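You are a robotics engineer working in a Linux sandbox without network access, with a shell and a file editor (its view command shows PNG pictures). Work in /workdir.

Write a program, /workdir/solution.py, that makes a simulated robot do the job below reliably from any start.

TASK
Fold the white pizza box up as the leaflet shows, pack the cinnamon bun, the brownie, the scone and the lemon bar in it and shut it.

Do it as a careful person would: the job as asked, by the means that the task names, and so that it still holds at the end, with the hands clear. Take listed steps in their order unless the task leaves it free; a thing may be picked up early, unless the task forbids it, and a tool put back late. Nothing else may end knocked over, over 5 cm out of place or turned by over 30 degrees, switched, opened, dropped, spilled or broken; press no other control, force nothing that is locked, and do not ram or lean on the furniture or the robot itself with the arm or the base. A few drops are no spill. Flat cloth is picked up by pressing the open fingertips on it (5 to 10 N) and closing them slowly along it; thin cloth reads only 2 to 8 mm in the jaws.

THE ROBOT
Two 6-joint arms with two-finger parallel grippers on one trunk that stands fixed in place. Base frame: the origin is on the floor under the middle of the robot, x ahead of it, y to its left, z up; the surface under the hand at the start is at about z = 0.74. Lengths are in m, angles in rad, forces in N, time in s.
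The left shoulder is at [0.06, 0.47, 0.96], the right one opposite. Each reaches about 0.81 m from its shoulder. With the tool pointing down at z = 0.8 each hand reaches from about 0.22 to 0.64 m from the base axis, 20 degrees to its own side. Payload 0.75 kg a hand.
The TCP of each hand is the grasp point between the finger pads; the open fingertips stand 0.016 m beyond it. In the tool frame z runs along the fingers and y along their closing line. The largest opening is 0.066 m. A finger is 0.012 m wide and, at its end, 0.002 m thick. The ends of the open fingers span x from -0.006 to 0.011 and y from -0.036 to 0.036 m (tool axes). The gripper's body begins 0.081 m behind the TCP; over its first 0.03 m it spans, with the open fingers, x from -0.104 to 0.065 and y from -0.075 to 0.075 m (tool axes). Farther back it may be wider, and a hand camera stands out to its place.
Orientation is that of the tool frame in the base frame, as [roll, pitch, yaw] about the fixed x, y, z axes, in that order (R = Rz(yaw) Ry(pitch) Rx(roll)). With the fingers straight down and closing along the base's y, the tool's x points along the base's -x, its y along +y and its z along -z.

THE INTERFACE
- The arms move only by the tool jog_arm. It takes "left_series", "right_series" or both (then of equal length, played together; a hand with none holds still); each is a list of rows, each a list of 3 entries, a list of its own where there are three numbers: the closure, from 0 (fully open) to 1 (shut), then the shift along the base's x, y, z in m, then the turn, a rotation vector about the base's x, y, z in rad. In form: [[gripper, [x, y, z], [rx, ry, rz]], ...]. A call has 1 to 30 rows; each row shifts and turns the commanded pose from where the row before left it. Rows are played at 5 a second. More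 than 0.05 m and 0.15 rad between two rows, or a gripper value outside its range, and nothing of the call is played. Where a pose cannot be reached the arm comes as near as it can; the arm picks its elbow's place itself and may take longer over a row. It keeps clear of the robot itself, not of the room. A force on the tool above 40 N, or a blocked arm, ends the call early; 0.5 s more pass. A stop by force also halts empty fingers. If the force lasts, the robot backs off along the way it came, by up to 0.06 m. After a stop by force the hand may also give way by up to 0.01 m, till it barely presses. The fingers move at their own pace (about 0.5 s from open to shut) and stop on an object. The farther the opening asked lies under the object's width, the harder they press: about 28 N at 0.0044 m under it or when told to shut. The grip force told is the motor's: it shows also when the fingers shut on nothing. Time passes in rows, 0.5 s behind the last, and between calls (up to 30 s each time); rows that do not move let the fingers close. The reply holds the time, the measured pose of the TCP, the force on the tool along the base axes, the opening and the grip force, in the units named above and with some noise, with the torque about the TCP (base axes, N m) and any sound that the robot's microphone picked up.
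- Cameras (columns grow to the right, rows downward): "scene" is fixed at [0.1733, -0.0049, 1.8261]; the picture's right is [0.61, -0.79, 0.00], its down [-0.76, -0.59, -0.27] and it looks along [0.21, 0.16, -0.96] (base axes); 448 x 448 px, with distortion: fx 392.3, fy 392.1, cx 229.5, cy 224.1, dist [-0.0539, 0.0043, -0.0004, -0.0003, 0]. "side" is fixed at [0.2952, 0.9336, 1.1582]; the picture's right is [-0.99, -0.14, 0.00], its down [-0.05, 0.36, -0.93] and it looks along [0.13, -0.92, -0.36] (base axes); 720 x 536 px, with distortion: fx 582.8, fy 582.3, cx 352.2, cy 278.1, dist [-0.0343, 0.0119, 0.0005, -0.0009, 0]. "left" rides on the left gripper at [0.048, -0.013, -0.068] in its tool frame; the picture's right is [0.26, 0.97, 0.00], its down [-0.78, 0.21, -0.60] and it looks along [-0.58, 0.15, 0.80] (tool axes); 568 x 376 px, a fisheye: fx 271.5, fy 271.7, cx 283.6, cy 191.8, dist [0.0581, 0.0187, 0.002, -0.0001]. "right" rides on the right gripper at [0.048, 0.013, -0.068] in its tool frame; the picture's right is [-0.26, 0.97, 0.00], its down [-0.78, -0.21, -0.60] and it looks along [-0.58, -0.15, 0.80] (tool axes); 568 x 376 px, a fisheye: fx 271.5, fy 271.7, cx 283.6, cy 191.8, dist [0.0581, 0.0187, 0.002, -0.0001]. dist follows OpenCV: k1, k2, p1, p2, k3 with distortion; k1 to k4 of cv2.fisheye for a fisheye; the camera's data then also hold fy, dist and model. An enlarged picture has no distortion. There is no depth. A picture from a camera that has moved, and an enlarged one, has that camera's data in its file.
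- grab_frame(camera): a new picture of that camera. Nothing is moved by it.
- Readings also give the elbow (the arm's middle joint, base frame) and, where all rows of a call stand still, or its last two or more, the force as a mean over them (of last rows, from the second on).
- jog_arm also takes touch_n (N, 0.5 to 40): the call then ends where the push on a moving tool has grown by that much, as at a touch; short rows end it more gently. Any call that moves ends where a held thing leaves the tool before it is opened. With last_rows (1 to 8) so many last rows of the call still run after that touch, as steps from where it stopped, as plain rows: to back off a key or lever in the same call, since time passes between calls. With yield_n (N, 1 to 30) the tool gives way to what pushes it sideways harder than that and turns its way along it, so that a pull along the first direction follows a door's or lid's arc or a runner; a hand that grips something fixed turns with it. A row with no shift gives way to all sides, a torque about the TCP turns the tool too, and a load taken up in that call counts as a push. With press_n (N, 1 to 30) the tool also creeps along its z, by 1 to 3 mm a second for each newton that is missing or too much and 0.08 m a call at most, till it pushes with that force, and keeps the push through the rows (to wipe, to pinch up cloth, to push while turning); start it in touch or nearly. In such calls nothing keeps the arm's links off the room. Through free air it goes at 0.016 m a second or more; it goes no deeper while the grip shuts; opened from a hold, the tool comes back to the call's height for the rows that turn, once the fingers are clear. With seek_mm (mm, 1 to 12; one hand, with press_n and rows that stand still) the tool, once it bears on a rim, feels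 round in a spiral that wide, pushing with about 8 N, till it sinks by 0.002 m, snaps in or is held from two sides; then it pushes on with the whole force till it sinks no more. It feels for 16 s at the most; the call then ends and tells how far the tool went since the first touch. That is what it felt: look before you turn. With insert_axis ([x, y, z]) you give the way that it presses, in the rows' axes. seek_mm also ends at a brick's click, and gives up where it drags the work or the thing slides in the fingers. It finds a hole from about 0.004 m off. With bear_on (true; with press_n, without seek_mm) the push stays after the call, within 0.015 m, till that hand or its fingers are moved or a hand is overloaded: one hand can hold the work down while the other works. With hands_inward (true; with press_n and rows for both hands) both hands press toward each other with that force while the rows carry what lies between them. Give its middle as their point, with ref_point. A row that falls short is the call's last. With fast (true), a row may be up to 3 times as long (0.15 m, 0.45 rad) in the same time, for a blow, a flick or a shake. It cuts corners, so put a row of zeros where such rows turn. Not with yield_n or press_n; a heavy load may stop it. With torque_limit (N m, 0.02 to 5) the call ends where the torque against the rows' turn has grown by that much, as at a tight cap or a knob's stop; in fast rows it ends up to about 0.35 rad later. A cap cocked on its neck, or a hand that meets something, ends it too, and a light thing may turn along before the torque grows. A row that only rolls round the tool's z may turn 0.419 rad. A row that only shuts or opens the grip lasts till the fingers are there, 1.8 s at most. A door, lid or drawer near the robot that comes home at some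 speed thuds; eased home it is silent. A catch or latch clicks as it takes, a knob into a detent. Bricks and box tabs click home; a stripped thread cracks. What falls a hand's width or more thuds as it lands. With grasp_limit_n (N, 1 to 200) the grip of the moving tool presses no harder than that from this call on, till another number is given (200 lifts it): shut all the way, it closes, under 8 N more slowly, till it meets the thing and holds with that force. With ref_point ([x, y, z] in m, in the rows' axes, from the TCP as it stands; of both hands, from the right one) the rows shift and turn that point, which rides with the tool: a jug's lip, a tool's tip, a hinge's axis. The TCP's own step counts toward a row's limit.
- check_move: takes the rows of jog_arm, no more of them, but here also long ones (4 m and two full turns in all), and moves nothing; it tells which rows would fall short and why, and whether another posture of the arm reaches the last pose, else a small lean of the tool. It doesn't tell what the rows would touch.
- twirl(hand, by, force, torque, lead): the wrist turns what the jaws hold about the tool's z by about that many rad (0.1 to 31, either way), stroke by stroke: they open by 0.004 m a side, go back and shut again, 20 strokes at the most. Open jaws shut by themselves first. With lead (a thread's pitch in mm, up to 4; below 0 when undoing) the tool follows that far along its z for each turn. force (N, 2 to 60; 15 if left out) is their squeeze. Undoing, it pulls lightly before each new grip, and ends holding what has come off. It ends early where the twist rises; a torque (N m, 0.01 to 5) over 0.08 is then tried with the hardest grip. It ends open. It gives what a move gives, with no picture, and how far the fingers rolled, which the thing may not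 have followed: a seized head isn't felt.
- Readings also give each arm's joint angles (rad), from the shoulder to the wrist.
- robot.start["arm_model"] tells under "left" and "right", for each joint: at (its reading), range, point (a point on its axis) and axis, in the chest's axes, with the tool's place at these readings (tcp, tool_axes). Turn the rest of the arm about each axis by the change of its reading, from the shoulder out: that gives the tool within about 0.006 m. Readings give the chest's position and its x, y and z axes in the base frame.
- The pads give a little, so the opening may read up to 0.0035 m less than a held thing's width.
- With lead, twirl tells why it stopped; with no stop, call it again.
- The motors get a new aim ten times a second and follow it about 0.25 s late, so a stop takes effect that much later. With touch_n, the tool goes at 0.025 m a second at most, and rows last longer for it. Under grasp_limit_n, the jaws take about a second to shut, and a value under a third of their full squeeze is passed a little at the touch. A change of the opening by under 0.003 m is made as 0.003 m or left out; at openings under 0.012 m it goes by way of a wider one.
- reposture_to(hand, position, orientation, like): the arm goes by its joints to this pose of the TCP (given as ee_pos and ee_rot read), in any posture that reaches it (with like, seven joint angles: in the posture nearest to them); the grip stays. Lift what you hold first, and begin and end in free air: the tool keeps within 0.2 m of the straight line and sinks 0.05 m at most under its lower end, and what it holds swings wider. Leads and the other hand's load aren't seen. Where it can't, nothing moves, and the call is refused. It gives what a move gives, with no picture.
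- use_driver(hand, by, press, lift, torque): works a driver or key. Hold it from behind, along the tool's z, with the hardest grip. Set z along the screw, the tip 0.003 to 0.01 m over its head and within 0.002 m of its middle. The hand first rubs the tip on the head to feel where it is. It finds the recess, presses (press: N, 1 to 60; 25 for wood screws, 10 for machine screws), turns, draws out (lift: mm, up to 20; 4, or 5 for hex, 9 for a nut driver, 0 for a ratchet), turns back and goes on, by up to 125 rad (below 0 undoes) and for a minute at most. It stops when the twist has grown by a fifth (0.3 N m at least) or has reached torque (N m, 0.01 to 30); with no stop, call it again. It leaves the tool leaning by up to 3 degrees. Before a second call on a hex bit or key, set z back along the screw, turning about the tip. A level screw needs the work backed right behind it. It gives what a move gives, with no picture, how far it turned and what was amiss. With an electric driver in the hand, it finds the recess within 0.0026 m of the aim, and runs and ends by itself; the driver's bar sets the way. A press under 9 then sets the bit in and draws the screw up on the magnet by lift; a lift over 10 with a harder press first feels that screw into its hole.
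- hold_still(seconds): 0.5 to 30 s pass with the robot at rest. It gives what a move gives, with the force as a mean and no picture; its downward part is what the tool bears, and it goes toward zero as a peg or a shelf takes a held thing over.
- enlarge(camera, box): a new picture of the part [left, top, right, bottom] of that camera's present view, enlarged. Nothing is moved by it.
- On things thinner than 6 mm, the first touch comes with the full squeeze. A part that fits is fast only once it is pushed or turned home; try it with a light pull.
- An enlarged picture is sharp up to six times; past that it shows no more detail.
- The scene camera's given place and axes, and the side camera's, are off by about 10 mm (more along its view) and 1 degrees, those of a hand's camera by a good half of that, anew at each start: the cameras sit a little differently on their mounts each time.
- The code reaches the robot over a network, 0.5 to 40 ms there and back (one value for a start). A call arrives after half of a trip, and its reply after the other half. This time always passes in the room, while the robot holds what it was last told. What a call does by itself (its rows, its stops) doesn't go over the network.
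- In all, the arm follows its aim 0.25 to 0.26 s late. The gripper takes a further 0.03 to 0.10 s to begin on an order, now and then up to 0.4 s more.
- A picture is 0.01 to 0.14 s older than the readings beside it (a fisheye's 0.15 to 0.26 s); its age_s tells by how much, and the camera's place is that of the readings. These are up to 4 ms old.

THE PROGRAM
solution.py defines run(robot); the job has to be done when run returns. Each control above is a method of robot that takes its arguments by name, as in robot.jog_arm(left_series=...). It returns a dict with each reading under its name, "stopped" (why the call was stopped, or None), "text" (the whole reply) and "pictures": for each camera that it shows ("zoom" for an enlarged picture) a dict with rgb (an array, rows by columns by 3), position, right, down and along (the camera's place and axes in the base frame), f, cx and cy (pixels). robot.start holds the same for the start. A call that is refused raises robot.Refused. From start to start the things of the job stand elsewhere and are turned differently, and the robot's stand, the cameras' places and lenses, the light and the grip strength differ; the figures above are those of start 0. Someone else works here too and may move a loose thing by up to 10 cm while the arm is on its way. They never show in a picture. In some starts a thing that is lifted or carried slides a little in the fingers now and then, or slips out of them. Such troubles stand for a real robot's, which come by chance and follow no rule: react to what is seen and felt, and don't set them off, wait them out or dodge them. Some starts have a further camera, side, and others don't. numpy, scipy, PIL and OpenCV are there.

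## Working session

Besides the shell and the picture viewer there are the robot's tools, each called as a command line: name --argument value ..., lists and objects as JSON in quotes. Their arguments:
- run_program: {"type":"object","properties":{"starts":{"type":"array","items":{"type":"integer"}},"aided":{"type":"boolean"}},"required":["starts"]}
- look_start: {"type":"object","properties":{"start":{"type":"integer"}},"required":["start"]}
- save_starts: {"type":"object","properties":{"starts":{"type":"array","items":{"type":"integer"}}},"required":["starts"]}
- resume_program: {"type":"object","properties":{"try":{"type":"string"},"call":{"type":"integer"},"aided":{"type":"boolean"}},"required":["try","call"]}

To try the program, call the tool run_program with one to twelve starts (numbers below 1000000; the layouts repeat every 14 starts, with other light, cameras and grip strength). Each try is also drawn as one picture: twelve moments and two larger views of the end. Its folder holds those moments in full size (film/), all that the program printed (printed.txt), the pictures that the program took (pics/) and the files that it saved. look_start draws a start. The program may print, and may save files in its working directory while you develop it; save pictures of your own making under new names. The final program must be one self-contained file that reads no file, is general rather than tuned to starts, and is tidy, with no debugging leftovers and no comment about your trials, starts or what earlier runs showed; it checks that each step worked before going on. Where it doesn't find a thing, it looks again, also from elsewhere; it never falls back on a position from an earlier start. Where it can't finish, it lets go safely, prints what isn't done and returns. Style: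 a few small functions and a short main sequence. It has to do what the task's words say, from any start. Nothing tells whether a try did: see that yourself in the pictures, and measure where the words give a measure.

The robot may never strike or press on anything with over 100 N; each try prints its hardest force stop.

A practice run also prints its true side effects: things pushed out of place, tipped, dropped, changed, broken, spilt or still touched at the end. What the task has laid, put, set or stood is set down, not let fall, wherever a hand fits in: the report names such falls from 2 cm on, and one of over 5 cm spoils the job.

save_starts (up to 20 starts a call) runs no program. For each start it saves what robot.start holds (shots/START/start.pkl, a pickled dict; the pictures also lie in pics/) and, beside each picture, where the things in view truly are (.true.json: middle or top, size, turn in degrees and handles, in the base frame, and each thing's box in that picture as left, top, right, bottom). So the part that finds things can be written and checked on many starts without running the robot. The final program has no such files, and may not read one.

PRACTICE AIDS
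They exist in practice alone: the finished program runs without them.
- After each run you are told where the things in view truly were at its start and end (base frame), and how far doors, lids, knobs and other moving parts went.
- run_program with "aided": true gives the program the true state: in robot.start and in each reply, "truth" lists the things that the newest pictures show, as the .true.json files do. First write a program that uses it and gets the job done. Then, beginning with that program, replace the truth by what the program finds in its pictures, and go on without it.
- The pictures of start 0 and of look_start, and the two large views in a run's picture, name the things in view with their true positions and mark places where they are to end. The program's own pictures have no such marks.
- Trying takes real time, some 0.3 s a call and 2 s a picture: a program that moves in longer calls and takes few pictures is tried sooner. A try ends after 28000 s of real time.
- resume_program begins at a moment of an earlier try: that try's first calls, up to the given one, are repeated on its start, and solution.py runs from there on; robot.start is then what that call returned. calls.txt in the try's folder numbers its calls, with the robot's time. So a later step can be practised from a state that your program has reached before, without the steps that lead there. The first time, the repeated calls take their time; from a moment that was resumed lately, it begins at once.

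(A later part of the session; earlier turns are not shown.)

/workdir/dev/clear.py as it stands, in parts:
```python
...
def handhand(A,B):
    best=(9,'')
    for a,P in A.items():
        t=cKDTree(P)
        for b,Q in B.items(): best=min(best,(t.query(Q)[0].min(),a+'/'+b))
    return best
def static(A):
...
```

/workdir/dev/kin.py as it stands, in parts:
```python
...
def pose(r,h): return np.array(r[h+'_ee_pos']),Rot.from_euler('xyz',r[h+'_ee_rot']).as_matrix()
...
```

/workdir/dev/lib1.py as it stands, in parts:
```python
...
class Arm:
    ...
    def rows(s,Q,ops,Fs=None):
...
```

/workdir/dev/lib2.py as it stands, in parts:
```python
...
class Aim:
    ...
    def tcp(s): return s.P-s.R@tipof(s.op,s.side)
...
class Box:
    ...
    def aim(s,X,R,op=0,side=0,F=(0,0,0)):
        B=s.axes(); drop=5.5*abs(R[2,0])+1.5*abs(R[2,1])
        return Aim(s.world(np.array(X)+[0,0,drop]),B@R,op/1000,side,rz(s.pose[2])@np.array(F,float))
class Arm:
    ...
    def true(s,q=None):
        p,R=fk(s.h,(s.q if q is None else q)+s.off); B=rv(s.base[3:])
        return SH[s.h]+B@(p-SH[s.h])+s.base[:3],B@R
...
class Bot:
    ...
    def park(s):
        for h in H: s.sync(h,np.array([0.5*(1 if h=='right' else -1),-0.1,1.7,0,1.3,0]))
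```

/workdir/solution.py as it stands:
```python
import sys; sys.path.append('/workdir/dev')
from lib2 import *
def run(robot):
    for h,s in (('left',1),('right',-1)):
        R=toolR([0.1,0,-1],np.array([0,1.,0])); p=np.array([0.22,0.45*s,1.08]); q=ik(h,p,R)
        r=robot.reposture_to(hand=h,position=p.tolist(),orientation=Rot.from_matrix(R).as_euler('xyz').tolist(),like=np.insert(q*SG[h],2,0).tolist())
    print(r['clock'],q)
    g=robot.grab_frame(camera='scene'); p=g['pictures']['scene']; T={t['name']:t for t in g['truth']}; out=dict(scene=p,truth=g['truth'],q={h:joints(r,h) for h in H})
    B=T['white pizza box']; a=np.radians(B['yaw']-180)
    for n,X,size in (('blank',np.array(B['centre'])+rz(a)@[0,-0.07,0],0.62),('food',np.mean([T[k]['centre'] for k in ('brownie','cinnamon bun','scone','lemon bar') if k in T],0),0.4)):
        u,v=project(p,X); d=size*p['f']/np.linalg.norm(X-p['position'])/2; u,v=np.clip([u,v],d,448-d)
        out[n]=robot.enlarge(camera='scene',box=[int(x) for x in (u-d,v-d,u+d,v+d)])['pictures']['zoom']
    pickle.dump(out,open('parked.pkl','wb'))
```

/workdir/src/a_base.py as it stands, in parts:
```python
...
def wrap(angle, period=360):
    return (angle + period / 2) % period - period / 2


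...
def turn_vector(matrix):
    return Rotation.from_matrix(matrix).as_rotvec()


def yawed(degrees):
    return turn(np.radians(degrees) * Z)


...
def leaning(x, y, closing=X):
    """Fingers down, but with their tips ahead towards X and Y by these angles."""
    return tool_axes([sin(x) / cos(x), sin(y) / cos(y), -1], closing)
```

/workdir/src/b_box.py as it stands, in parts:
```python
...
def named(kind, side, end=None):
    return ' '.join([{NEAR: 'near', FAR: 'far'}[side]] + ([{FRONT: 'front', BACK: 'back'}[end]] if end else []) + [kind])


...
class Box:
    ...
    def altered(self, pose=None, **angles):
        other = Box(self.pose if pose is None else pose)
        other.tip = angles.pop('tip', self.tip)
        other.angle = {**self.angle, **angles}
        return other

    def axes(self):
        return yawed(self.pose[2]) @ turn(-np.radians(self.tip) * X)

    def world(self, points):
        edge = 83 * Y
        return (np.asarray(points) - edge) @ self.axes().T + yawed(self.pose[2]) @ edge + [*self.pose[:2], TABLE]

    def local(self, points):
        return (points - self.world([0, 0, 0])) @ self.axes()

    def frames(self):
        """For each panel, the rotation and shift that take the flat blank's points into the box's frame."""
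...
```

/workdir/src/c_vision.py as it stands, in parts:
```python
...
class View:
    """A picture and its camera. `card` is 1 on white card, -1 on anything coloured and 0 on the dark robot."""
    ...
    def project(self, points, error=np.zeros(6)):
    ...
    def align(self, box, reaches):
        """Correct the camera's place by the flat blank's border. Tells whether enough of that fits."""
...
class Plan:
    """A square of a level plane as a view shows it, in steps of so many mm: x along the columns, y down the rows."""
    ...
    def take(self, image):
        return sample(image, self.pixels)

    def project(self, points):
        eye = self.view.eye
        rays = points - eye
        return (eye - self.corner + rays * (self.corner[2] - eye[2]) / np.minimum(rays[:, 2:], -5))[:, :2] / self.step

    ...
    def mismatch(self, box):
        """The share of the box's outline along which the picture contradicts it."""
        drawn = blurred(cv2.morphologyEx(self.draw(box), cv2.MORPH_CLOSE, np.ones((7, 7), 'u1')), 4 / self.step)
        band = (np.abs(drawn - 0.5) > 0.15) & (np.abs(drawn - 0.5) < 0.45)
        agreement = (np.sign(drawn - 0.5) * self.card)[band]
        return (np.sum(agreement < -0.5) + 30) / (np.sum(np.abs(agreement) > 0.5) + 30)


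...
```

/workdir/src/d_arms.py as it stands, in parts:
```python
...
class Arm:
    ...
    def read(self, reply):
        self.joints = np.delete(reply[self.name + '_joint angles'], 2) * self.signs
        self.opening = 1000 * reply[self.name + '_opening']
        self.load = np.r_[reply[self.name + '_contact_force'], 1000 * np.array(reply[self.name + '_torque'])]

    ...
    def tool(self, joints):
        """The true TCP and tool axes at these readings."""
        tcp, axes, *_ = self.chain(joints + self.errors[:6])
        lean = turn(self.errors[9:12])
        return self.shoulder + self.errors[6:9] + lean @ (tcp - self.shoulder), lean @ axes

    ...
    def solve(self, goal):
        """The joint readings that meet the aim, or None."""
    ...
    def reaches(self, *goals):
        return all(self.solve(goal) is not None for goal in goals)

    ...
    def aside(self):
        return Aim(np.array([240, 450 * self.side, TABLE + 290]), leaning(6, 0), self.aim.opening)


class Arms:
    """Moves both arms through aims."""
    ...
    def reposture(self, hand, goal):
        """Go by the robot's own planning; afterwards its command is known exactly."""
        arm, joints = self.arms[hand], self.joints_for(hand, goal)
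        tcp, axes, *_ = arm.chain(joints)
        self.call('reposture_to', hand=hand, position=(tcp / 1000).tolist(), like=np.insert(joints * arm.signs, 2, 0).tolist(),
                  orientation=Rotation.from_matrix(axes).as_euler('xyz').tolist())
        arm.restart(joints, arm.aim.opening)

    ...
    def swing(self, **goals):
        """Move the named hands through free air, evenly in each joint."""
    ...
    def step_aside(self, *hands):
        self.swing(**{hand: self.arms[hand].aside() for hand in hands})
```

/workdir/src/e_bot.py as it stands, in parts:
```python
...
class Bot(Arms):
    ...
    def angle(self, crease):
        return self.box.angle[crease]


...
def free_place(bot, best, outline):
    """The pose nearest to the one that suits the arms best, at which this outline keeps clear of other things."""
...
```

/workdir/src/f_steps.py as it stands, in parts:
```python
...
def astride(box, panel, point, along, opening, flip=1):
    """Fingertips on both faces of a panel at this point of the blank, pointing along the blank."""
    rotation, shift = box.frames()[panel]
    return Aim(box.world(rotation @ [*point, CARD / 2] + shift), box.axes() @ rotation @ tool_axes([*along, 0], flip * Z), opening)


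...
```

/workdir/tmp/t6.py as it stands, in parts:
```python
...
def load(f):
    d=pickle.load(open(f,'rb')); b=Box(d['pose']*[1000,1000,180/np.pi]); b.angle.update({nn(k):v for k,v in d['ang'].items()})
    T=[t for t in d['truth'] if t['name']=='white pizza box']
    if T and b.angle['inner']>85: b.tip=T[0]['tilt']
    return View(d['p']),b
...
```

```bash
cd /workdir; cat > dev/build.py <<'EOF'
"""build.py clean | dev [STATE.pkl] [stop=N]"""
import sys,glob
src=''.join(open(f).read() for f in sorted(glob.glob('/workdir/src/[a-z]_*.py'))).rstrip('\n')+'\n'
open('/workdir/dev/final.py','w').write(src)
if sys.argv[1]=='dev':
    opt=dict(a.split('=',1) for a in sys.argv[2:])
    src+='\n\nOPT = %r\n'%opt+open('/workdir/dev/suffix.py').read()
if sys.argv[1]!='only': open('/workdir/solution.py','w').write(src)
compile(src,'solution.py','exec')
EOF
cat > dev/suffix.py <<'EOF'
import pickle, time, traceback, sys
np.set_printoptions(linewidth=220, suppress=True, precision=1)
_D = dict(calls=0, n=0, truth=[], clock=0, job='', pic=None, log=None)
_NAMES = {'right side': 'near side', 'left side': 'far side', 'right front ear': 'near front ear', 'right back ear': 'near back ear',
          'left front ear': 'far front ear', 'left back ear': 'far back ear', 'front wall': 'front', 'wall top': 'rim', 'inner wall': 'inner',
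          'back wall': 'back', 'lid': 'lid', 'right lid wing': 'near wing', 'left lid wing': 'far wing', 'lid flap': 'flap'}
def _short(n): return ''.join(w[0] for w in n.split()).upper() if ' ' in n else n
def log(*a):
    if _D['log'] is None: _D['log'] = open('trace.txt', 'w')
    print(*a, file=_D['log'], flush=True)
class _P(pickle.Pickler):
    def persistent_id(s, o): return o.__name__ if isinstance(o, type) and globals().get(o.__name__) is o and o.__module__ == __name__ else None
class _U(pickle.Unpickler):
    def persistent_load(s, n): return globals()[n]
def _dump(o, name):
    with open(name, 'wb') as f: _P(f).dump(o)
_call = Arms.call
def _mycall(s, control, **k):
    r = _call(s, control, **k); _D['calls'] += 1; _D['clock'] = r['clock']
    f = sys._getframe(1)
    while f.f_code.co_name in ('play', 'go', 'swing', 'wait', 'rise', 'step_aside', 'scene_view', 'hand_view', 'go_on', '<listcomp>'): f = f.f_back
    where = '%s:%d' % (f.f_code.co_name, f.f_lineno)
    if control in ('grab_frame', 'enlarge'):
        _D['truth'] = r.get('truth') or []; _D['n'] += 1
        p = _D['pic'] = r['pictures']['zoom' if control == 'enlarge' else k['camera']]
        log('  pic', _D['n'], 'call', _D['calls'], k['camera'], where)
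        _dump(dict(p=p, truth=_D['truth'], q={h: a.joints for h, a in s.arms.items()}, box=s.box, scene=(s.scene.eye, s.scene.axes)), 'p%03d.pkl' % _D['n'])
    else:
        B = yawed(s.box.pose[2]).T
        hs = [h for h in HANDS if control == 'hold_still' or h + '_series' in k or k.get('hand') == h]
        log('c%d %.0fs %s' % (_D['calls'], r['clock'], where), *['| %s e%s F%s o%.1f' % (h[0], (B @ s.arms[h].lag()).round().astype(int), (-B @ s.arms[h].load[:3]).round().astype(int), s.arms[h].opening) for h in hs])
    for l in r['text'].split('\n'):
        if l and not l.startswith(('clock', 'left_', 'right_', 'chest', 'left joints', 'right joints', 'stops so far')): log('  >>', l[:170])
    return r
Arms.call = _mycall
def _true():
    T = {t['name']: t for t in _D['truth']}; B = T.get('white pizza box')
    return T, (None if B is None else np.array([1000 * B['centre'][0], 1000 * B['centre'][1], wrap(B['yaw'] - 180)])), {_NAMES[n[16:]]: t['now'] for n, t in T.items() if n[16:] in _NAMES}
_fit = fit_box
def fit_box(plan, box, ranges, *a, **k):
    t = time.process_time(); out = _fit(plan, box, ranges, *a, **k); T, pose, ang = _true()
    im = np.clip(plan.take(plan.view.rgb)[..., ::-1], 0, 255).astype('u1').copy()
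    for name, (R, sh) in out.frames().items():
        P = out.world(np.c_[PANELS[name][3], np.full(len(PANELS[name][3]), 1.5)] @ R.T + sh)
        cv2.polylines(im, [np.round(16 * plan.project(P)).astype('i4')], True, (0, 0, 255), 1, cv2.LINE_AA, 4)
    cv2.imwrite('z%03d.png' % _D['n'], np.ascontiguousarray(im.transpose(1, 0, 2)[::-1, ::-1]))
    log('  L%d' % _D['n'], out.pose, 'moved', out.pose - box.pose, 'mis %.2f' % plan.mismatch(out), '' if pose is None else 'err %s' % (out.pose - pose), 'tip %.0f' % out.tip if out.tip else '',
        *['%s=%.0f/%s' % (_short(n), out.angle[n], '%.0f' % ang[n] if n in ang else '?') for n in PANELS if n in ranges or (n in ang and abs(ang[n] - out.angle[n]) > 5)], '%.1fs' % (time.process_time() - t))
    return out
_align = View.align
def _myalign(s, box, reaches):
    e, A = s.eye, s.axes; ok = _align(s, box, reaches); log('  align', ok, np.array(getattr(s, 'quality', 0)), s.eye - e, np.degrees(turn_vector(s.axes @ A.T))); return ok
View.align = _myalign
_fit_arms = fit_arms
def fit_arms(bot, shots):
    before = bot.box.pose.copy(); r = _fit_arms(bot, shots); log('  fit_arms %.2f' % r, len(shots), 'gauge', bot.box.pose - before)
    for h, a in bot.arms.items(): log('   ', h, a.errors * np.repeat([1000, 1000, 1, 1000, 1, 1000], 3))
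    _dump([(a.name, g, v.eye, v.axes) for a, g, v in shots], 'shots.pkl')
    return r
_find = find_pastry
def find_pastry(view, pastry, *a, **k):
    r = _find(view, pastry, *a, **k); t = _true()[0].get(pastry.name)
    log('  food', pastry.name, '%.2f' % r[0], r[1], r[2], *([] if t is None else ['err', r[1][:2] - 1000 * np.array(t['centre'][:2]), 'yaw', t['yaw'], 'tilt', t['tilt']])); return r
_succeeds = succeeds
def succeeds(bot, what, step, *arguments):
    k = [j[0] for j in JOB].index(what)
    if k < _D.get('first', 0): return True
    if k >= int(OPT.get('stop', 99)): raise StopIteration
    _dump(({n: v for n, v in vars(bot).items() if n != 'robot'}, k, _D['calls'], _D['n']), 'job%02d.state' % k)
    log('JOB', k, what, 'call', _D['calls'], '%.0fs' % _D['clock'])
    def traced(*a):
        try: ok = step(*a)
        except Exception as e:
            log('  !!', repr(e)); raise
        if not ok: log('  !! not yet')
        return ok
    return _succeeds(bot, what, traced, *arguments)
_Bot, _run = Bot, run
def run(robot):
    if 'state' in OPT:
        state, _D['first'], _D['calls'], _D['n'] = _U(open(OPT['state'], 'rb')).load()
        def init(s, robot): vars(s).update(state, robot=robot)
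        Bot.__init__ = init
    try: _run(robot)
    except StopIteration: print('stopped as asked')
    except Exception: print(traceback.format_exc()[-1500:])
EOF
python3 dev/build.py only; cat > dev/dry2.py <<'EOF'
import sys,pickle,glob; sys.path.append('/workdir/dev')
import numpy as np, cv2, final as S, clear as C
from scipy.spatial import cKDTree
np.set_printoptions(linewidth=220,suppress=True,precision=1)
N=int(sys.argv[1]); verbose=len(sys.argv)>2
start=pickle.load(open(f'/workdir/shots/{N}/start.pkl','rb')); park=pickle.load(open(glob.glob(f'/workdir/runs/056_start{14+N}/parked.pkl')[0],'rb')) if N<12 else None
class Robot:
    class Refused(Exception): pass
    start=start
W={}; rows=[0]; Q={'left':[],'right':[]}
def parts(a,q=None,op=None):
    q=a.wanted if q is None else q; p,R=a.tool(q); return C.parts(a.name,p/1000,R,(a.aim.opening if op is None else op)/1000,q)
def call(s,control,**k):
    if control=='reposture_to': s.arms[k['hand']].joints=np.delete(k['like'],2)*s.arms[k['hand']].signs
    if control=='hold_still': rows[0]+=5*k['seconds']
    if control=='jog_arm':
        rows[0]+=len(k.get('left_series') or k['right_series'])+3
        for a in s.arms.values(): a.joints=a.wanted; a.opening=max(a.aim.opening,8.5)
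    return dict(stopped=None,text='')
S.Arms.call=call
_play=S.Arms.play
def play(s,steps,grip=None):
    now={h:(a.wanted,a.aim) for h,a in s.arms.items()}
    for k,st in enumerate(steps):
        for h,(q,g) in st.items():
            if np.abs(q-now[h][0]).max()>0.5: print('   JUMP',h,now[h][0],q)
        now.update(st); A={h:parts(s.arms[h],q,g.opening) for h,(q,g) in now.items()}
        line=sys._getframe(1)
        while line.f_code.co_name in('go','swing','rise','step_aside'): line=line.f_back
        for h in st:
            d,n=C.static(A[h]); W[h[0]]=min(W.get(h[0],(9,'')),(d,n+':%d'%line.f_lineno)); Q[h].append(now[h][0])
            if sys._getframe(1).f_code.co_name=='swing':
                for name,(R,t) in s.box.frames().items():
                    poly=S.PANELS[name][3].astype('f4')
                    for a,P in A[h].items():
                        L=(s.box.local(P*1000)-t)@R; dz=np.abs(L[:,2]-1.5)-1.5; m=(dz<15)&(L[:,:2]>poly.min(0)-15).all(1)&(L[:,:2]<poly.max(0)+15).all(1)
                        if m.any():
                            dp=np.array([-cv2.pointPolygonTest(poly,(float(x),float(y)),True) for x,y in L[m,:2]]); key='sw%s%d'%(h[0],line.f_lineno)
                            W[key]=min(W.get(key,(9,'')),(np.hypot(np.maximum(dp,0),np.maximum(dz[m],0)).min()/1000,key+':'+a+'/'+name))
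        if k%2==0 and np.linalg.norm(s.left.tool(now['left'][0])[0]-s.right.tool(now['right'][0])[0])<400:
            d,n=C.handhand(A['left'],A['right']); W['hh']=min(W.get('hh',(9,'')),(d,n+':%d'%line.f_lineno))
    _play(s,steps,grip)
S.Arms.play=play
def look(s,ranges={},slack=20,**e): s.box=s.box.altered(**e); return 0
S.Bot.look=look
def scene_view(s,centre=None,size=0): return S.View(park['scene'] if centre is None else park['food'])
S.Bot.scene_view=scene_view
T={t['name']:t for t in __import__('json').load(open(f'/workdir/shots/{N}/pics/000_scene.true.json'))} if park is None else {t['name']:t for t in park['truth']}
def find_blank(bot):
    for h,a in bot.arms.items(): bot.reposture(h,a.aside())
    B=T['white pizza box']; bot.box=S.Box([B['centre'][0]*1000,B['centre'][1]*1000,S.wrap(B['yaw']-180)])
    if park:
        v=S.View(park['blank']); bot.box=S.fit_box(S.Plan(v,bot.box.world([0,-70,0]),310,1.5),bot.box,{}); v.align(bot.box,(6,3,2)); bot.scene.eye,bot.scene.axes=v.eye,v.axes
    return True
def calibrate(bot):
    for hand,arm in bot.arms.items():
        p=start['pictures'][hand]; v=S.View(p); a0=S.Arm(hand,start); t,R=a0.tool(a0.joints); e,Ax=R.T@(v.eye-t),R.T@v.axes; out=[]
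        for point,lx,ly,cl in S.SHOTS[hand]:
            g=bot.aim(point,S.leaning(lx,ly,S.yawed(cl)@S.X),66)
            if not arm.reaches(g): out.append('-'); continue
            bot.swing(**{hand:g}); v.eye,v.axes=g.tcp()+g.axes@e,g.axes@Ax; px=v.project(bot.box.world(S.BORDER))
            m=(px>5).all(1)&(px<[563,300]).all(1); n=S.BORDER_NORMALS[m]; out.append('%d/%d'%(m.sum(),np.linalg.eigvalsh(n.T@n)[1]))
        bot.step_aside(hand); print('  ',hand,*out)
    return True
placed={}
def locate(bot,p):
    t=T[p.name]; return placed.get(p.name,np.r_[np.array(t['centre'][:2])*1000,750]),t['yaw']
def pack(bot,p):
    f,y=locate(bot,p); n=[0]
    def loc(b,p_):
        n[0]+=1; return (f,y) if n[0]==1 else (b.box.world([*p.spot,3]),0)
    S.locate=loc; S.Bot.hand_view=lambda s,h:(None,None); S.find_pastry=lambda *a:(1,f,y); return S.pack(bot,p)
S.find_pastries=lambda bot:{p.name:(1,*locate(bot,p)) for p in S.PASTRIES}
bot=S.Bot(Robot)
for what,step,*args in S.JOB:
    step={'find_blank':find_blank,'calibrate':calibrate,'pack':pack}.get(step.__name__,step); W.clear(); r0=rows[0]
    for q in Q.values(): q.clear()
    try: ok=step(bot,*args)
    except S.Failed as e:
        import traceback; tb=traceback.extract_tb(e.__traceback__); ok='FAILED %s @%s'%(e,[(f.name,f.lineno) for f in tb[1:3]])
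    bad=[ '%d:%s'%(v[0]*1000,v[1]) for k,v in W.items() if v[0]<(0.012 if k[:2]=='sw' else 0.015)]
    if verbose or ok is not True and ok is not np.True_ or bad: print('%-26s'%what[:26],ok,bot.box.pose,'%ds'%((rows[0]-r0)/5),*bad,*(['%s el%.2f p%.2f r%.1f..%.1f'%(h[0],np.array(q)[:,2].min(),np.array(q)[:,4].min(),np.array(q)[:,5].min(),np.array(q)[:,5].max()) for h,q in Q.items() if q] if verbose else []))
    if isinstance(ok,str) and not verbose: break
print('total',rows[0]/5)
EOF
time python3 dev/dry2.py 1 v
```

```text
find the blank             True [400.6 -13.9  -0.8] 0s
slide the blank into reach True [ 395. -155.    0.] 12s l el1.34 p0.57 r0.9..1.6 r el1.30 p0.60 r1.7..2.3
   left 324/117 207/61 150/49 267/82 290/83 241/94 151/56 242/102 145/49 144/21
   right 158/25 148/23 205/58 162/52 142/63 161/24 147/48 263/103 250/104 212/54
calibrate the arms         True [ 395. -155.    0.] 58s l el0.99 p0.69 r-2.0..1.8 r el1.35 p0.33 r-1.2..3.0
place the blank            True [ 395. -200.    0.] 10s l el1.11 p0.66 r0.8..1.4 r el1.81 p0.57 r1.7..2.0
fold the near side wall    FAILED the left hand cannot reach [ 417. -155.  824.] @[('fold_side', 867), ('swing', 600)] [ 395. -200.    0.] 0s
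fold the far side wall     FAILED the left hand cannot reach [ 378. -170.  772.] @[('fold_side', 869), ('go', 594)] [ 395. -200.    0.] 2s l el0.54 p0.89 r0.8..0.8 r el1.19 p0.86 r1.9..2.0
fold the far back ear      FAILED the left hand cannot reach [ 395. -170.  824.] @[('fold_ear', 910), ('swing', 600)] [ 395. -200.    0.] 0s
fold the near back ear     FAILED the left hand cannot reach [ 395. -170.  824.] @[('fold_ear', 910), ('swing', 600)] [ 395. -200.    0.] 0s
fold the far front ear     True [400. -30.   0.] 42s l el0.61 p0.56 r0.8..1.5 r el1.28 p0.57 r1.7..2.3
fold the near front ear    True [400. -30.   0.] 33s l el1.66 p0.35 r1.2..1.7 r el1.38 p0.77 r1.7..2.3
raise the front wall       True [400. -30.   0.] 37s 10:f-/platform:948 12:f-/fish:961 l el1.50 p0.54 r-0.5..1.6 r el1.38 p0.58 r1.8..2.8
roll the front wall over   True [400. -30.   0.] 39s 13:f-/fish:975 l el1.27 p0.43 r-1.0..1.4 r el1.41 p0.62 r1.7..2.2
raise the back wall        True [400. -30.   0.] 35s l el1.30 p0.51 r-1.1..1.3 r el1.54 p0.89 r-1.0..1.7
turn the far wing in       True [400. -30.   0.] 18s l el1.43 p0.68 r-1.1..-1.0 r el0.65 p0.83 r1.6..2.9
turn the near wing in      True [400. -30.   0.] 22s r el1.07 p0.02 r-1.7..2.2
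turn the flap in           True [400. -30.   0.] 23s 5:swr1090:f-/flap 0:swr1097:f+/flap l el1.33 p0.71 r-1.1..-1.0 r el1.87 p0.64 r-1.1..1.7
crease the far wing        True [395. -35.  -5.] 33s l el1.32 p0.90 r-1.1..-1.0 r el1.59 p0.41 r-1.0..1.7
crease the near wing       True [395. -35.  -5.] 28s r el1.61 p0.63 r-1.2..1.7
stand the lid up           True [380.  65.  -6.] 37s l el1.32 p0.62 r-1.0..1.4 r el1.71 p0.72 r-1.2..1.7
pack the cinnamon bun      True [380.  65.  -6.] 17s l el1.42 p0.73 r0.9..1.7
pack the lemon bar         True [380.  65.  -6.] 17s l el1.14 p0.59 r0.9..1.7
pack the brownie           True [380.  65.  -6.] 16s l el1.67 p0.39 r0.9..1.4
pack the scone             True [380.  65.  -6.] 16s l el1.43 p0.53 r1.1..2.0
shut the lid               FAILED the right hand cannot reach [379.  58. 940.] @[('shut', 1248), ('rise', 610)] [380.  65.  -6.] 37s l el1.76 p0.69 r-1.9..1.3 r el0.77 p0.56 r-0.9..1.6
total 540.6
real	0m27.941s
user	0m27.580s
sys	0m0.196s
```

```bash
cd /workdir; python3 - <<'EOF'
s=open('dev/dry2.py').read()
s=s.replace("bot=S.Bot(Robot)\n","""_survey=S.survey
def survey(bot):
    if bot.obstacles is None:
        _survey(bot); plan,room=bot.obstacles; im=np.clip(plan.take(plan.view.rgb)[...,::-1],0,255).astype('u1').copy(); im[np.abs(room)<5]=(0,0,255)
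        for pl,col in ((S.OPEN_PLACE,(255,0,0)),(S.FRONT_PLACE,(0,160,0)),(S.PACKING_PLACE,(255,0,255))):
            b=S.Box(S.free_place(bot,*pl)); print('   place',b.pose); cv2.polylines(im,[plan.project(b.world(np.c_[pl[1],np.zeros(len(pl[1]))])).astype('i4')],True,col)
        cv2.imwrite(f'/workdir/tmp/room{N}.png',np.ascontiguousarray(im.transpose(1,0,2)[::-1,::-1][40:290]))
    else: bot.step_aside(*S.HANDS)
    return True
S.survey=survey
bot=S.Bot(Robot)
""")
open('dev/dry2.py','w').write(s)
EOF
(for n in 0 1 2 3 4 5; do echo == $n; python3 dev/dry2.py $n 2>&1 | tail -12; done > tmp/a.txt) & (for n in 6 7 8 9 10 11; do echo == $n; python3 dev/dry2.py $n 2>&1 | tail -12; done > tmp/b.txt); wait; cat tmp/a.txt tmp/b.txt | cut -c1-170; python3 -c "
import cv2,numpy as np
ims=[cv2.imread(f'tmp/room{n}.png') for n in range(12)]
cv2.imwrite('tmp/m.png',np.vstack([np.hstack(ims[i:i+4]) for i in (0,4,8)]))"
```

```text
== 0
   place [ 395. -155.    0.]
   place [400. -75.   0.]
   place [390.  20.   0.]
   left 322/116 204/61 149/49 264/80 290/83 237/92 149/56 243/103 146/49 145/21
   right 159/25 147/23 192/48 158/48 141/63 161/24 149/49 266/105 248/104 212/55
fold the near side wall    True [ 395. -155.    0.] 32s 5:rail/platform:877
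raise the front wall       True [400. -75.   0.] 36s 12:f-/fish:961
roll the front wall over   True [400. -75.   0.] 40s 13:f-/fish:975
turn the near wing in      FAILED the right hand cannot reach [ 311. -262.  888.] @[('twist_wing', 1075), ('go', 594)] [400. -75.   0.] 8s
total 435.4
== 1
   place [ 395. -155.    0.]
   place [400. -75.   0.]
   place [390.  20.   0.]
   left 324/117 207/61 150/49 267/82 290/83 241/94 151/56 242/102 145/49 144/21
   right 158/25 148/23 205/58 162/52 142/63 161/24 147/48 263/103 250/104 212/54
fold the near side wall    True [ 395. -155.    0.] 32s 5:rail/platform:877
raise the front wall       True [400. -75.   0.] 36s 12:f-/fish:961
roll the front wall over   True [400. -75.   0.] 40s 13:f-/fish:975
turn the near wing in      FAILED the right hand cannot reach [ 311. -262.  888.] @[('twist_wing', 1075), ('go', 594)] [400. -75.   0.] 8s
total 435.4
== 2
   place [ 395. -155.    0.]
   place [400. -75.   0.]
   place [390.  20.   0.]
   left 325/118 207/61 151/49 267/82 290/83 242/95 151/56 242/102 145/49 144/21
   right 159/25 148/23 203/56 161/51 144/64 161/24 148/49 265/105 250/104 213/54
fold the near side wall    True [ 395. -155.    0.] 32s 5:rail/platform:877
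raise the front wall       True [400. -75.   0.] 36s 12:f-/fish:961
roll the front wall over   True [400. -75.   0.] 40s 13:f-/fish:975
turn the near wing in      FAILED the right hand cannot reach [ 311. -262.  888.] @[('twist_wing', 1075), ('go', 594)] [400. -75.   0.] 8s
total 434.8
== 3
   place [ 395. -155.    0.]
   place [400. -75.   0.]
   place [390.  20.   0.]
   left 324/117 207/61 151/49 267/82 289/83 242/95 149/56 242/102 144/49 144/21
   right 157/25 147/23 205/58 160/52 142/63 159/24 146/48 261/102 252/104 211/53
fold the near side wall    True [ 395. -155.    0.] 32s 5:rail/platform:877
raise the front wall       True [400. -75.   0.] 36s 12:f-/fish:961
roll the front wall over   True [400. -75.   0.] 40s 13:f-/fish:975
turn the near wing in      FAILED the right hand cannot reach [ 311. -262.  888.] @[('twist_wing', 1075), ('go', 594)] [400. -75.   0.] 8s
total 435.4
== 4
   place [ 395. -155.    0.]
   place [400. -75.   0.]
   place [390.  20.   0.]
   left 324/117 207/61 150/49 267/82 289/83 241/94 148/55 241/102 144/49 144/21
   right 158/25 148/23 202/56 161/51 142/63 161/24 147/48 265/104 250/104 212/54
fold the near side wall    True [ 395. -155.    0.] 32s 5:rail/platform:877
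raise the front wall       True [400. -75.   0.] 36s 12:f-/fish:961
roll the front wall over   True [400. -75.   0.] 40s 13:f-/fish:975
turn the near wing in      FAILED the right hand cannot reach [ 311. -262.  888.] @[('twist_wing', 1075), ('go', 594)] [400. -75.   0.] 8s
total 434.0
== 5
   place [ 395. -155.    0.]
   place [400. -75.   0.]
   place [390.  20.   0.]
   left 324/117 206/61 151/49 267/82 289/83 241/94 151/56 242/102 144/49 144/21
   right 158/25 148/23 203/57 161/51 142/63 161/24 147/48 263/103 250/104 212/54
fold the near side wall    True [ 395. -155.    0.] 32s 5:rail/platform:877
raise the front wall       True [400. -75.   0.] 36s 12:f-/fish:961
roll the front wall over   True [400. -75.   0.] 40s 13:f-/fish:975
turn the near wing in      FAILED the right hand cannot reach [ 311. -262.  888.] @[('twist_wing', 1075), ('go', 594)] [400. -75.   0.] 8s
total 434.4
== 6
   place [ 395. -155.    0.]
   place [400. -75.   0.]
   place [390.  20.   0.]
   left 324/117 206/61 150/49 267/82 290/83 241/94 150/56 242/102 144/49 144/21
   right 158/25 148/23 204/57 160/51 143/63 161/24 148/49 263/104 250/104 212/54
fold the near side wall    True [ 395. -155.    0.] 32s 5:rail/platform:877
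raise the front wall       True [400. -75.   0.] 36s 12:f-/fish:961
roll the front wall over   True [400. -75.   0.] 40s 13:f-/fish:975
turn the near wing in      FAILED the right hand cannot reach [ 311. -262.  888.] @[('twist_wing', 1075), ('go', 594)] [400. -75.   0.] 8s
total 435.0
== 7
   place [ 395. -155.    0.]
   place [400. -75.   0.]
   place [390.  20.   0.]
   left 324/117 205/61 149/49 265/81 290/83 239/93 150/56 242/102 145/49 144/21
   right 159/25 148/23 200/54 159/49 142/63 161/24 148/48 266/105 250/104 213/54
fold the near side wall    True [ 395. -155.    0.] 32s 5:rail/platform:877
raise the front wall       True [400. -75.   0.] 36s 12:f-/fish:961
roll the front wall over   True [400. -75.   0.] 40s 13:f-/fish:975
turn the near wing in      FAILED the right hand cannot reach [ 311. -262.  888.] @[('twist_wing', 1075), ('go', 594)] [400. -75.   0.] 8s
total 435.8
== 8
   place [ 385. -150.   -9.]
   place [370. -60.  12.]
   place [385.  30.   0.]
slide the blank into reach FAILED the right hand cannot reach [ 353. -134.  831.] @[('place_blank', 1276), ('slide', 819)] [ 362.9 -121.9  -39.5] 1s
total 1.0
== 9
   place [ 390. -150.   -9.]
   place [ 370. -130.   -6.]
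   place [375.  20.   3.]
   left 324/117 206/61 150/49 267/82 290/83 240/94 151/56 242/102 144/49 144/21
   right 158/25 148/23 199/54 159/49 140/62 160/24 147/48 262/103 248/104 212/54
fold the near side wall    True [ 390. -150.   -9.] 32s -1:rail/platform:877
fold the near back ear     True [ 390. -150.   -9.] 35s 8:rail/platform:914
fold the far front ear     FAILED the left hand cannot reach [517. -45. 823.] @[('fold_ear', 910), ('swing', 600)] [ 390. -150.   -9.] 0s
total 235.4
== 10
   place [420. -85.  -6.]
   place [430. -60. -15.]
   place [360.  85. -15.]
slide the blank into reach FAILED the right hand cannot reach [ 376. -203.  744.] @[('place_blank', 1276), ('slide', 833)] [420. -85.  -6.] 12s
total 12.2
== 11
   place [ 395. -155.    0.]
   place [400. -75.   0.]
   place [390.  20.   0.]
   left 325/118 208/61 151/49 268/83 289/83 243/95 150/56 241/102 144/49 144/21
   right 158/25 148/23 203/57 160/51 142/63 161/24 146/48 261/102 250/104 211/53
fold the near side wall    True [ 395. -155.    0.] 32s 5:rail/platform:877
raise the front wall       True [400. -75.   0.] 36s 12:f-/fish:961
roll the front wall over   True [400. -75.   0.] 40s 13:f-/fish:975
turn the near wing in      FAILED the right hand cannot reach [ 311. -262.  888.] @[('twist_wing', 1075), ('go', 594)] [400. -75.   0.] 8s
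total 434.6
```

View /workdir/tmp/m.png

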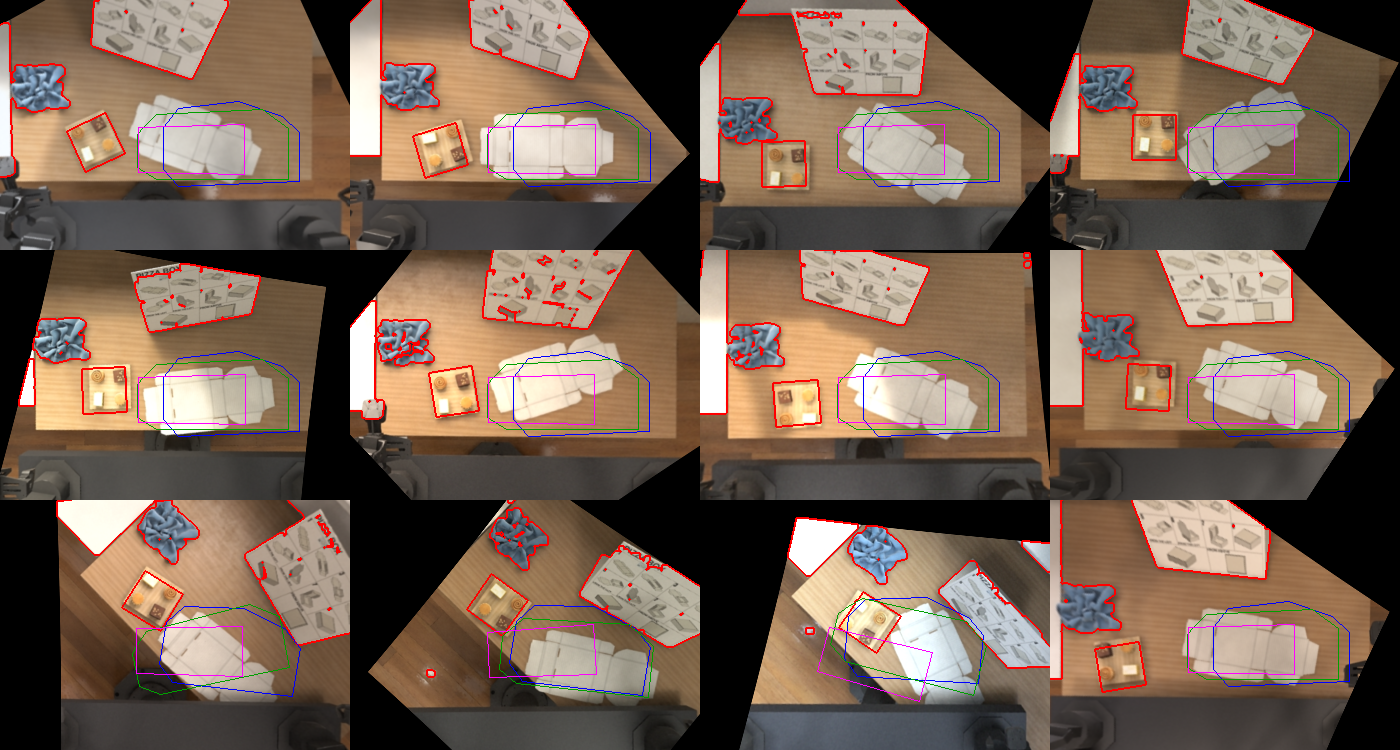

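```bash
cd /workdir; grep -n "T[0-9]* \(tipped\|atwing\|twwing\|donewing\|atflap\|lidrest\|dragged\|rolled\|shift\|slid\|doneside\|doneear\|stands\|flaprest\|square\)" runs/05[2-5]*/printed.txt runs/04[5-9]*/printed.txt | cut -c1-150 | tail -40; cat > tmp/a.py <<'EOF'
import sys; sys.path.append('/workdir/dev')
from final import *
import pickle
st=pickle.load(open('/workdir/shots/1/start.pkl','rb')); a=Arm('right',st)
global JOINT_RANGE
JOINT_RANGE[:]=[[-9]*6,[9]*6]
np.set_printoptions(precision=2,suppress=True)
for pose in ([400,-75,0],[400,-30,0],[400,-75,-10],[400,-75,10]):
  b=Box(pose).altered(back=37,tip=9)
  for side in (NEAR,FAR):
    name=named('wing',side)
    for g in (30,):
      print(pose,side)
      for ang,off in ((25,65),(20,0),(55,0),(85,0),(112,0),(62,70)):
        G=astride(b.altered(**{name:ang}),name,(side*(90+off*sin(g)),-243-off*cos(g)),(-side*sin(g),cos(g)),0,-1); print('   ',ang,a.solve(G),G.point.round())
EOF
python3 tmp/a.py | head -30
```

```text
runs/052_start1/printed.txt:1:   T1 atflap [398.9 -67.1  -9.4] flap=1 wingF=59 wingN=59 ~back=35 tip 8
runs/052_start1/printed.txt:5:   T3 flaprest [397.9 -67.6  -9.5] flap=54 wingF=59 wingN=59 ~back=1 
runs/052_start1/printed.txt:6:   T4 dragged [406.6 -67.4  -1.8] flap=54 wingN=59 ~back=2 
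runs/052_start1/printed.txt:12:   T7 twwingF [404.7 -68.2  -3. ] flap=54 wingF=127 
runs/052_start1/printed.txt:17:   T10 squarewingF [400.9 -68.6  -4.9] flap=54 wingF=90 ~back=1 
runs/052_start1/printed.txt:23:   T13 twwingN [400.4 -69.   -4.6] back=3 flap=54 lid=-3 wingN=128 
runs/052_start1/printed.txt:28:   T16 squarewingN [414.  -65.2   3.6] flap=54 lid=-1 wingN=65 ~back=7 
runs/053_start1/printed.txt:4:   T2 twwingF [404.7 -68.1  -2.9] flap=54 wingF=131 
runs/053_start1/printed.txt:9:   T5 squarewingF [400.7 -68.8  -5. ] flap=54 wingF=92 
runs/053_start1/printed.txt:14:   T7 twwingN [401.  -69.1  -4.1] flap=54 lid=-1 wingF=92 wingN=129 
runs/053_start1/printed.txt:19:   T10 squarewingN [405.2 -67.9  -1.2] flap=54 wingN=85 ~back=2 
runs/053_start1/printed.txt:22:   T12 dragged [390.3  21.3   0.1] back=38 flap=54 ~lid=5 
runs/053_start1/printed.txt:23:   T13 stands [390.3  22.2   0.1] back=38 flap=54 ~lid=5 
runs/045_start1/printed.txt:6:   T4 squarewingF [389.9 -71.  -12.6] flap=64 wingF=62 wingN=59 ~back=16 
runs/045_start1/printed.txt:13:   T8 squarewingN [391.4 -70.7 -11.7] flap=64 lid=-1 wingN=59 ~back=4 
runs/045_start1/printed.txt:20:   T12 squareflap [392.2 -70.6 -11.4] flap=91 wingF=59 wingN=59 
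runs/046_start1/printed.txt:9:   T5 squarewingN [397.5 -63.6  -9.1] flap=1 wingN=59 ~back=40 ~lid=-1 tip 11
runs/047_start1/printed.txt:3:   T3 stands [390.8 -64.5 -11.3] flap=90 lid=10 wingF=59 ~back=41 
runs/048_start1/printed.txt:6:   T4 squarewingF [389.7 -70.2 -13. ] flap=91 lid=-1 wingF=90 ~back=2 
runs/049_start1/printed.txt:1:   T1 dragged [404.7 -67.4  -2.7] flap=91 lid=-1 wingF=90 ~back=2 
runs/049_start1/printed.txt:7:   T5 squarewingN [413.3 -64.1   1.4] flap=91 wingN=62 ~back=12 
[400, -75, 0] -1
    25 [ 0.61 -0.59  2.64  0.27  0.42 -2.11] [ 282. -290.  939.]
    20 [ 0.63 -0.28  2.66  1.31  0.11  3.05] [ 311. -262.  888.]
    55 [ 0.66 -0.19  2.38  0.13  0.52 -1.51] [ 318. -256.  893.]
    85 [ 0.58 -0.03  2.15  0.24  0.86 -1.2 ] [ 326. -254.  896.]
    112 [ 0.47  0.12  1.98  0.37  1.12 -0.96] [ 334. -255.  895.]
    62 [ 0.62 -0.35  2.27  0.12  0.86 -1.41] [ 303. -275.  959.]
[400, -75, 0] 1
    25 [0.14 0.81 0.82 0.57 1.91 2.75] [ 518. -290.  939.]
    20 [0.19 0.76 1.11 0.6  1.71 2.74] [ 489. -262.  888.]
    55 [0.29 0.59 1.28 0.39 1.48 2.28] [ 482. -256.  893.]
    85 [0.36 0.4  1.54 0.27 1.17 1.9 ] [ 474. -254.  896.]
    112 [0.4  0.25 1.8  0.24 0.82 1.52] [ 466. -255.  895.]
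    62 [0.26 0.54 1.13 0.34 1.64 2.22] [ 497. -275.  959.]
[400, -30, 0] -1
    25 [ 0.82 -0.47  2.56 -0.07  0.35 -1.64] [ 282. -245.  939.]
    20 [ 0.8  -0.18  2.57 -0.33  0.02 -1.47] [ 311. -217.  888.]
    55 [ 0.79 -0.09  2.28  0.02  0.52 -1.29] [ 318. -211.  893.]
    85 [ 0.69  0.05  2.05  0.21  0.86 -1.07] [ 326. -209.  896.]
    112 [ 0.58  0.19  1.88  0.37  1.11 -0.86] [ 334. -210.  895.]
    62 [ 0.76 -0.25  2.18  0.06  0.84 -1.23] [ 303. -230.  959.]
[400, -30, 0] 1
    25 [0.22 0.86 0.73 0.61 1.91 2.84] [ 518. -245.  939.]
    20 [0.27 0.8  1.03 0.63 1.69 2.82] [ 489. -217.  888.]
    55 [0.37 0.64 1.18 0.4  1.49 2.37] [ 482. -211.  893.]
    85 [0.45 0.46 1.45 0.26 1.18 2.  ] [ 474. -209.  896.]
    112 [0.5  0.3  1.72 0.2  0.83 1.64] [ 466. -210.  895.]
    62 [0.35 0.59 1.03 0.36 1.64 2.32] [ 497. -230.  959.]
[400, -75, -10] -1
    25 [ 1.06 -0.6   2.65 -0.59  0.53 -0.85] [ 247. -267.  939.]
```

```bash
cd /workdir; cat > tmp/a.py <<'EOF'
import sys; sys.path.append('/workdir/dev')
from final import *
import pickle, clear as C
st=pickle.load(open('/workdir/shots/1/start.pkl','rb')); a=Arm('right',st)
JOINT_RANGE[:]=[[-9]*6,[9]*6]
np.set_printoptions(precision=2,suppress=True)
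def clearance(b,name,G):
    A=C.parts('right',G.tcp()/1000,G.axes,G.opening/1000,a.solve(G)); best=(99,'')
    for n,(R,t) in b.frames().items():
        if n==name: continue
        poly=PANELS[n][3].astype('f4')
        for k,P in A.items():
            L=(b.local(P*1000)-t)@R; dz=np.abs(L[:,2]-1.5)-1.5; m=(dz<15)&(L[:,:2]>poly.min(0)-15).all(1)&(L[:,:2]<poly.max(0)+15).all(1)
            if m.any():
                dp=np.array([-cv2.pointPolygonTest(poly,(float(x),float(y)),True) for x,y in L[m,:2]]); best=min(best,(round(np.hypot(np.maximum(dp,0),np.maximum(dz[m],0)).min()),k+'/'+n))
    return best,round(1000*C.static(A)[0])
for side,slope,g,x in ((NEAR,46,30,90),(NEAR,46,15,94),(NEAR,56,30,90),(NEAR,56,18,93),(NEAR,62,25,91),(FAR,46,30,90),(FAR,56,30,90),(FAR,46,20,92)):
  out=[]
  for pose in ([400,-75,0],[400,-30,0],[400,-75,-10],[400,-75,10],[370,-110,-6],[415,-60,8]):
    b=Box(pose).altered(back=37,tip=slope-37); name=named('wing',side); Q=[]; cl=[]
    for ang,off,op in ((25,65,62),(20,0,62),(20,0,3),(35,0,3),(55,0,3),(85,0,3),(112,0,3),(62,70,30)):
        bb=b.altered(**{name:ang}); G=astride(bb,name,(side*(x+off*sin(g)),-243-off*cos(g)),(-side*sin(g),cos(g)),op,-1); q=a.solve(G)
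        Q.append(np.zeros(6) if q is None else q)
        if pose==[400,-75,0]: cl.append(clearance(bb,name,G))
    Q=np.array(Q); out.append('p%.2f e%.2f r%.1f'%(Q[:,4].min(),Q[:,2].min(),abs(Q[:,5]).max()))
    if cl: first=min(c[0] for c in cl),min(c[1] for c in cl)
  print(side,slope,g,first,'|'.join(out))
EOF
python3 tmp/a.py
```

```text
-1 46 30 ((9, 'f-/lid'), 70) p0.11 e1.98 r3.1|p0.02 e1.88 r1.6|p0.24 e2.10 r0.9|p0.40 e1.83 r3.0|p0.12 e2.21 r1.4|p0.33 e1.77 r2.8
-1 46 15 ((0, 'f-/flap'), 80) p0.53 e2.13 r3.0|p0.42 e2.06 r3.1|p0.24 e2.28 r2.9|p0.75 e1.96 r3.1|p0.45 e2.37 r3.1|p0.69 e1.92 r3.1
-1 56 30 ((9, 'f-/lid'), 116) p0.43 e1.74 r1.6|p0.46 e1.62 r1.3|p0.59 e1.82 r1.0|p0.41 e1.64 r2.4|p0.56 e1.97 r1.1|p0.40 e1.57 r2.2
-1 56 18 ((2, 'f-/flap'), 121) p0.54 e1.89 r2.3|p0.50 e1.79 r2.1|p0.50 e1.98 r1.6|p0.67 e1.77 r2.8|p0.54 e2.11 r1.9|p0.63 e1.71 r2.7
-1 62 25 ((8, 'f-/flap'), 142) p0.65 e1.64 r1.7|p0.67 e1.50 r1.5|p0.75 e1.69 r1.2|p0.63 e1.56 r2.2|p0.73 e1.86 r1.4|p0.63 e1.47 r2.1
1 46 30 ((9, 'f-/flap'), 164) p0.82 e0.82 r2.7|p0.83 e0.73 r2.8|p0.73 e1.29 r2.7|p0.00 e0.00 r2.8|p0.73 e1.34 r2.6|p0.00 e0.00 r2.9
1 56 30 ((9, 'f-/flap'), 223) p0.00 e0.00 r3.0|p0.00 e0.00 r3.1|p1.05 e0.98 r3.0|p0.00 e0.00 r2.4|p1.00 e1.09 r2.9|p0.00 e0.00 r2.5
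1 46 20 ((0, 'f-/flap'), 170) p0.85 e1.16 r2.7|p0.83 e1.11 r2.7|p0.72 e1.53 r2.7|p1.00 e0.56 r2.7|p0.76 e1.56 r2.6|p1.00 e0.45 r2.8
```

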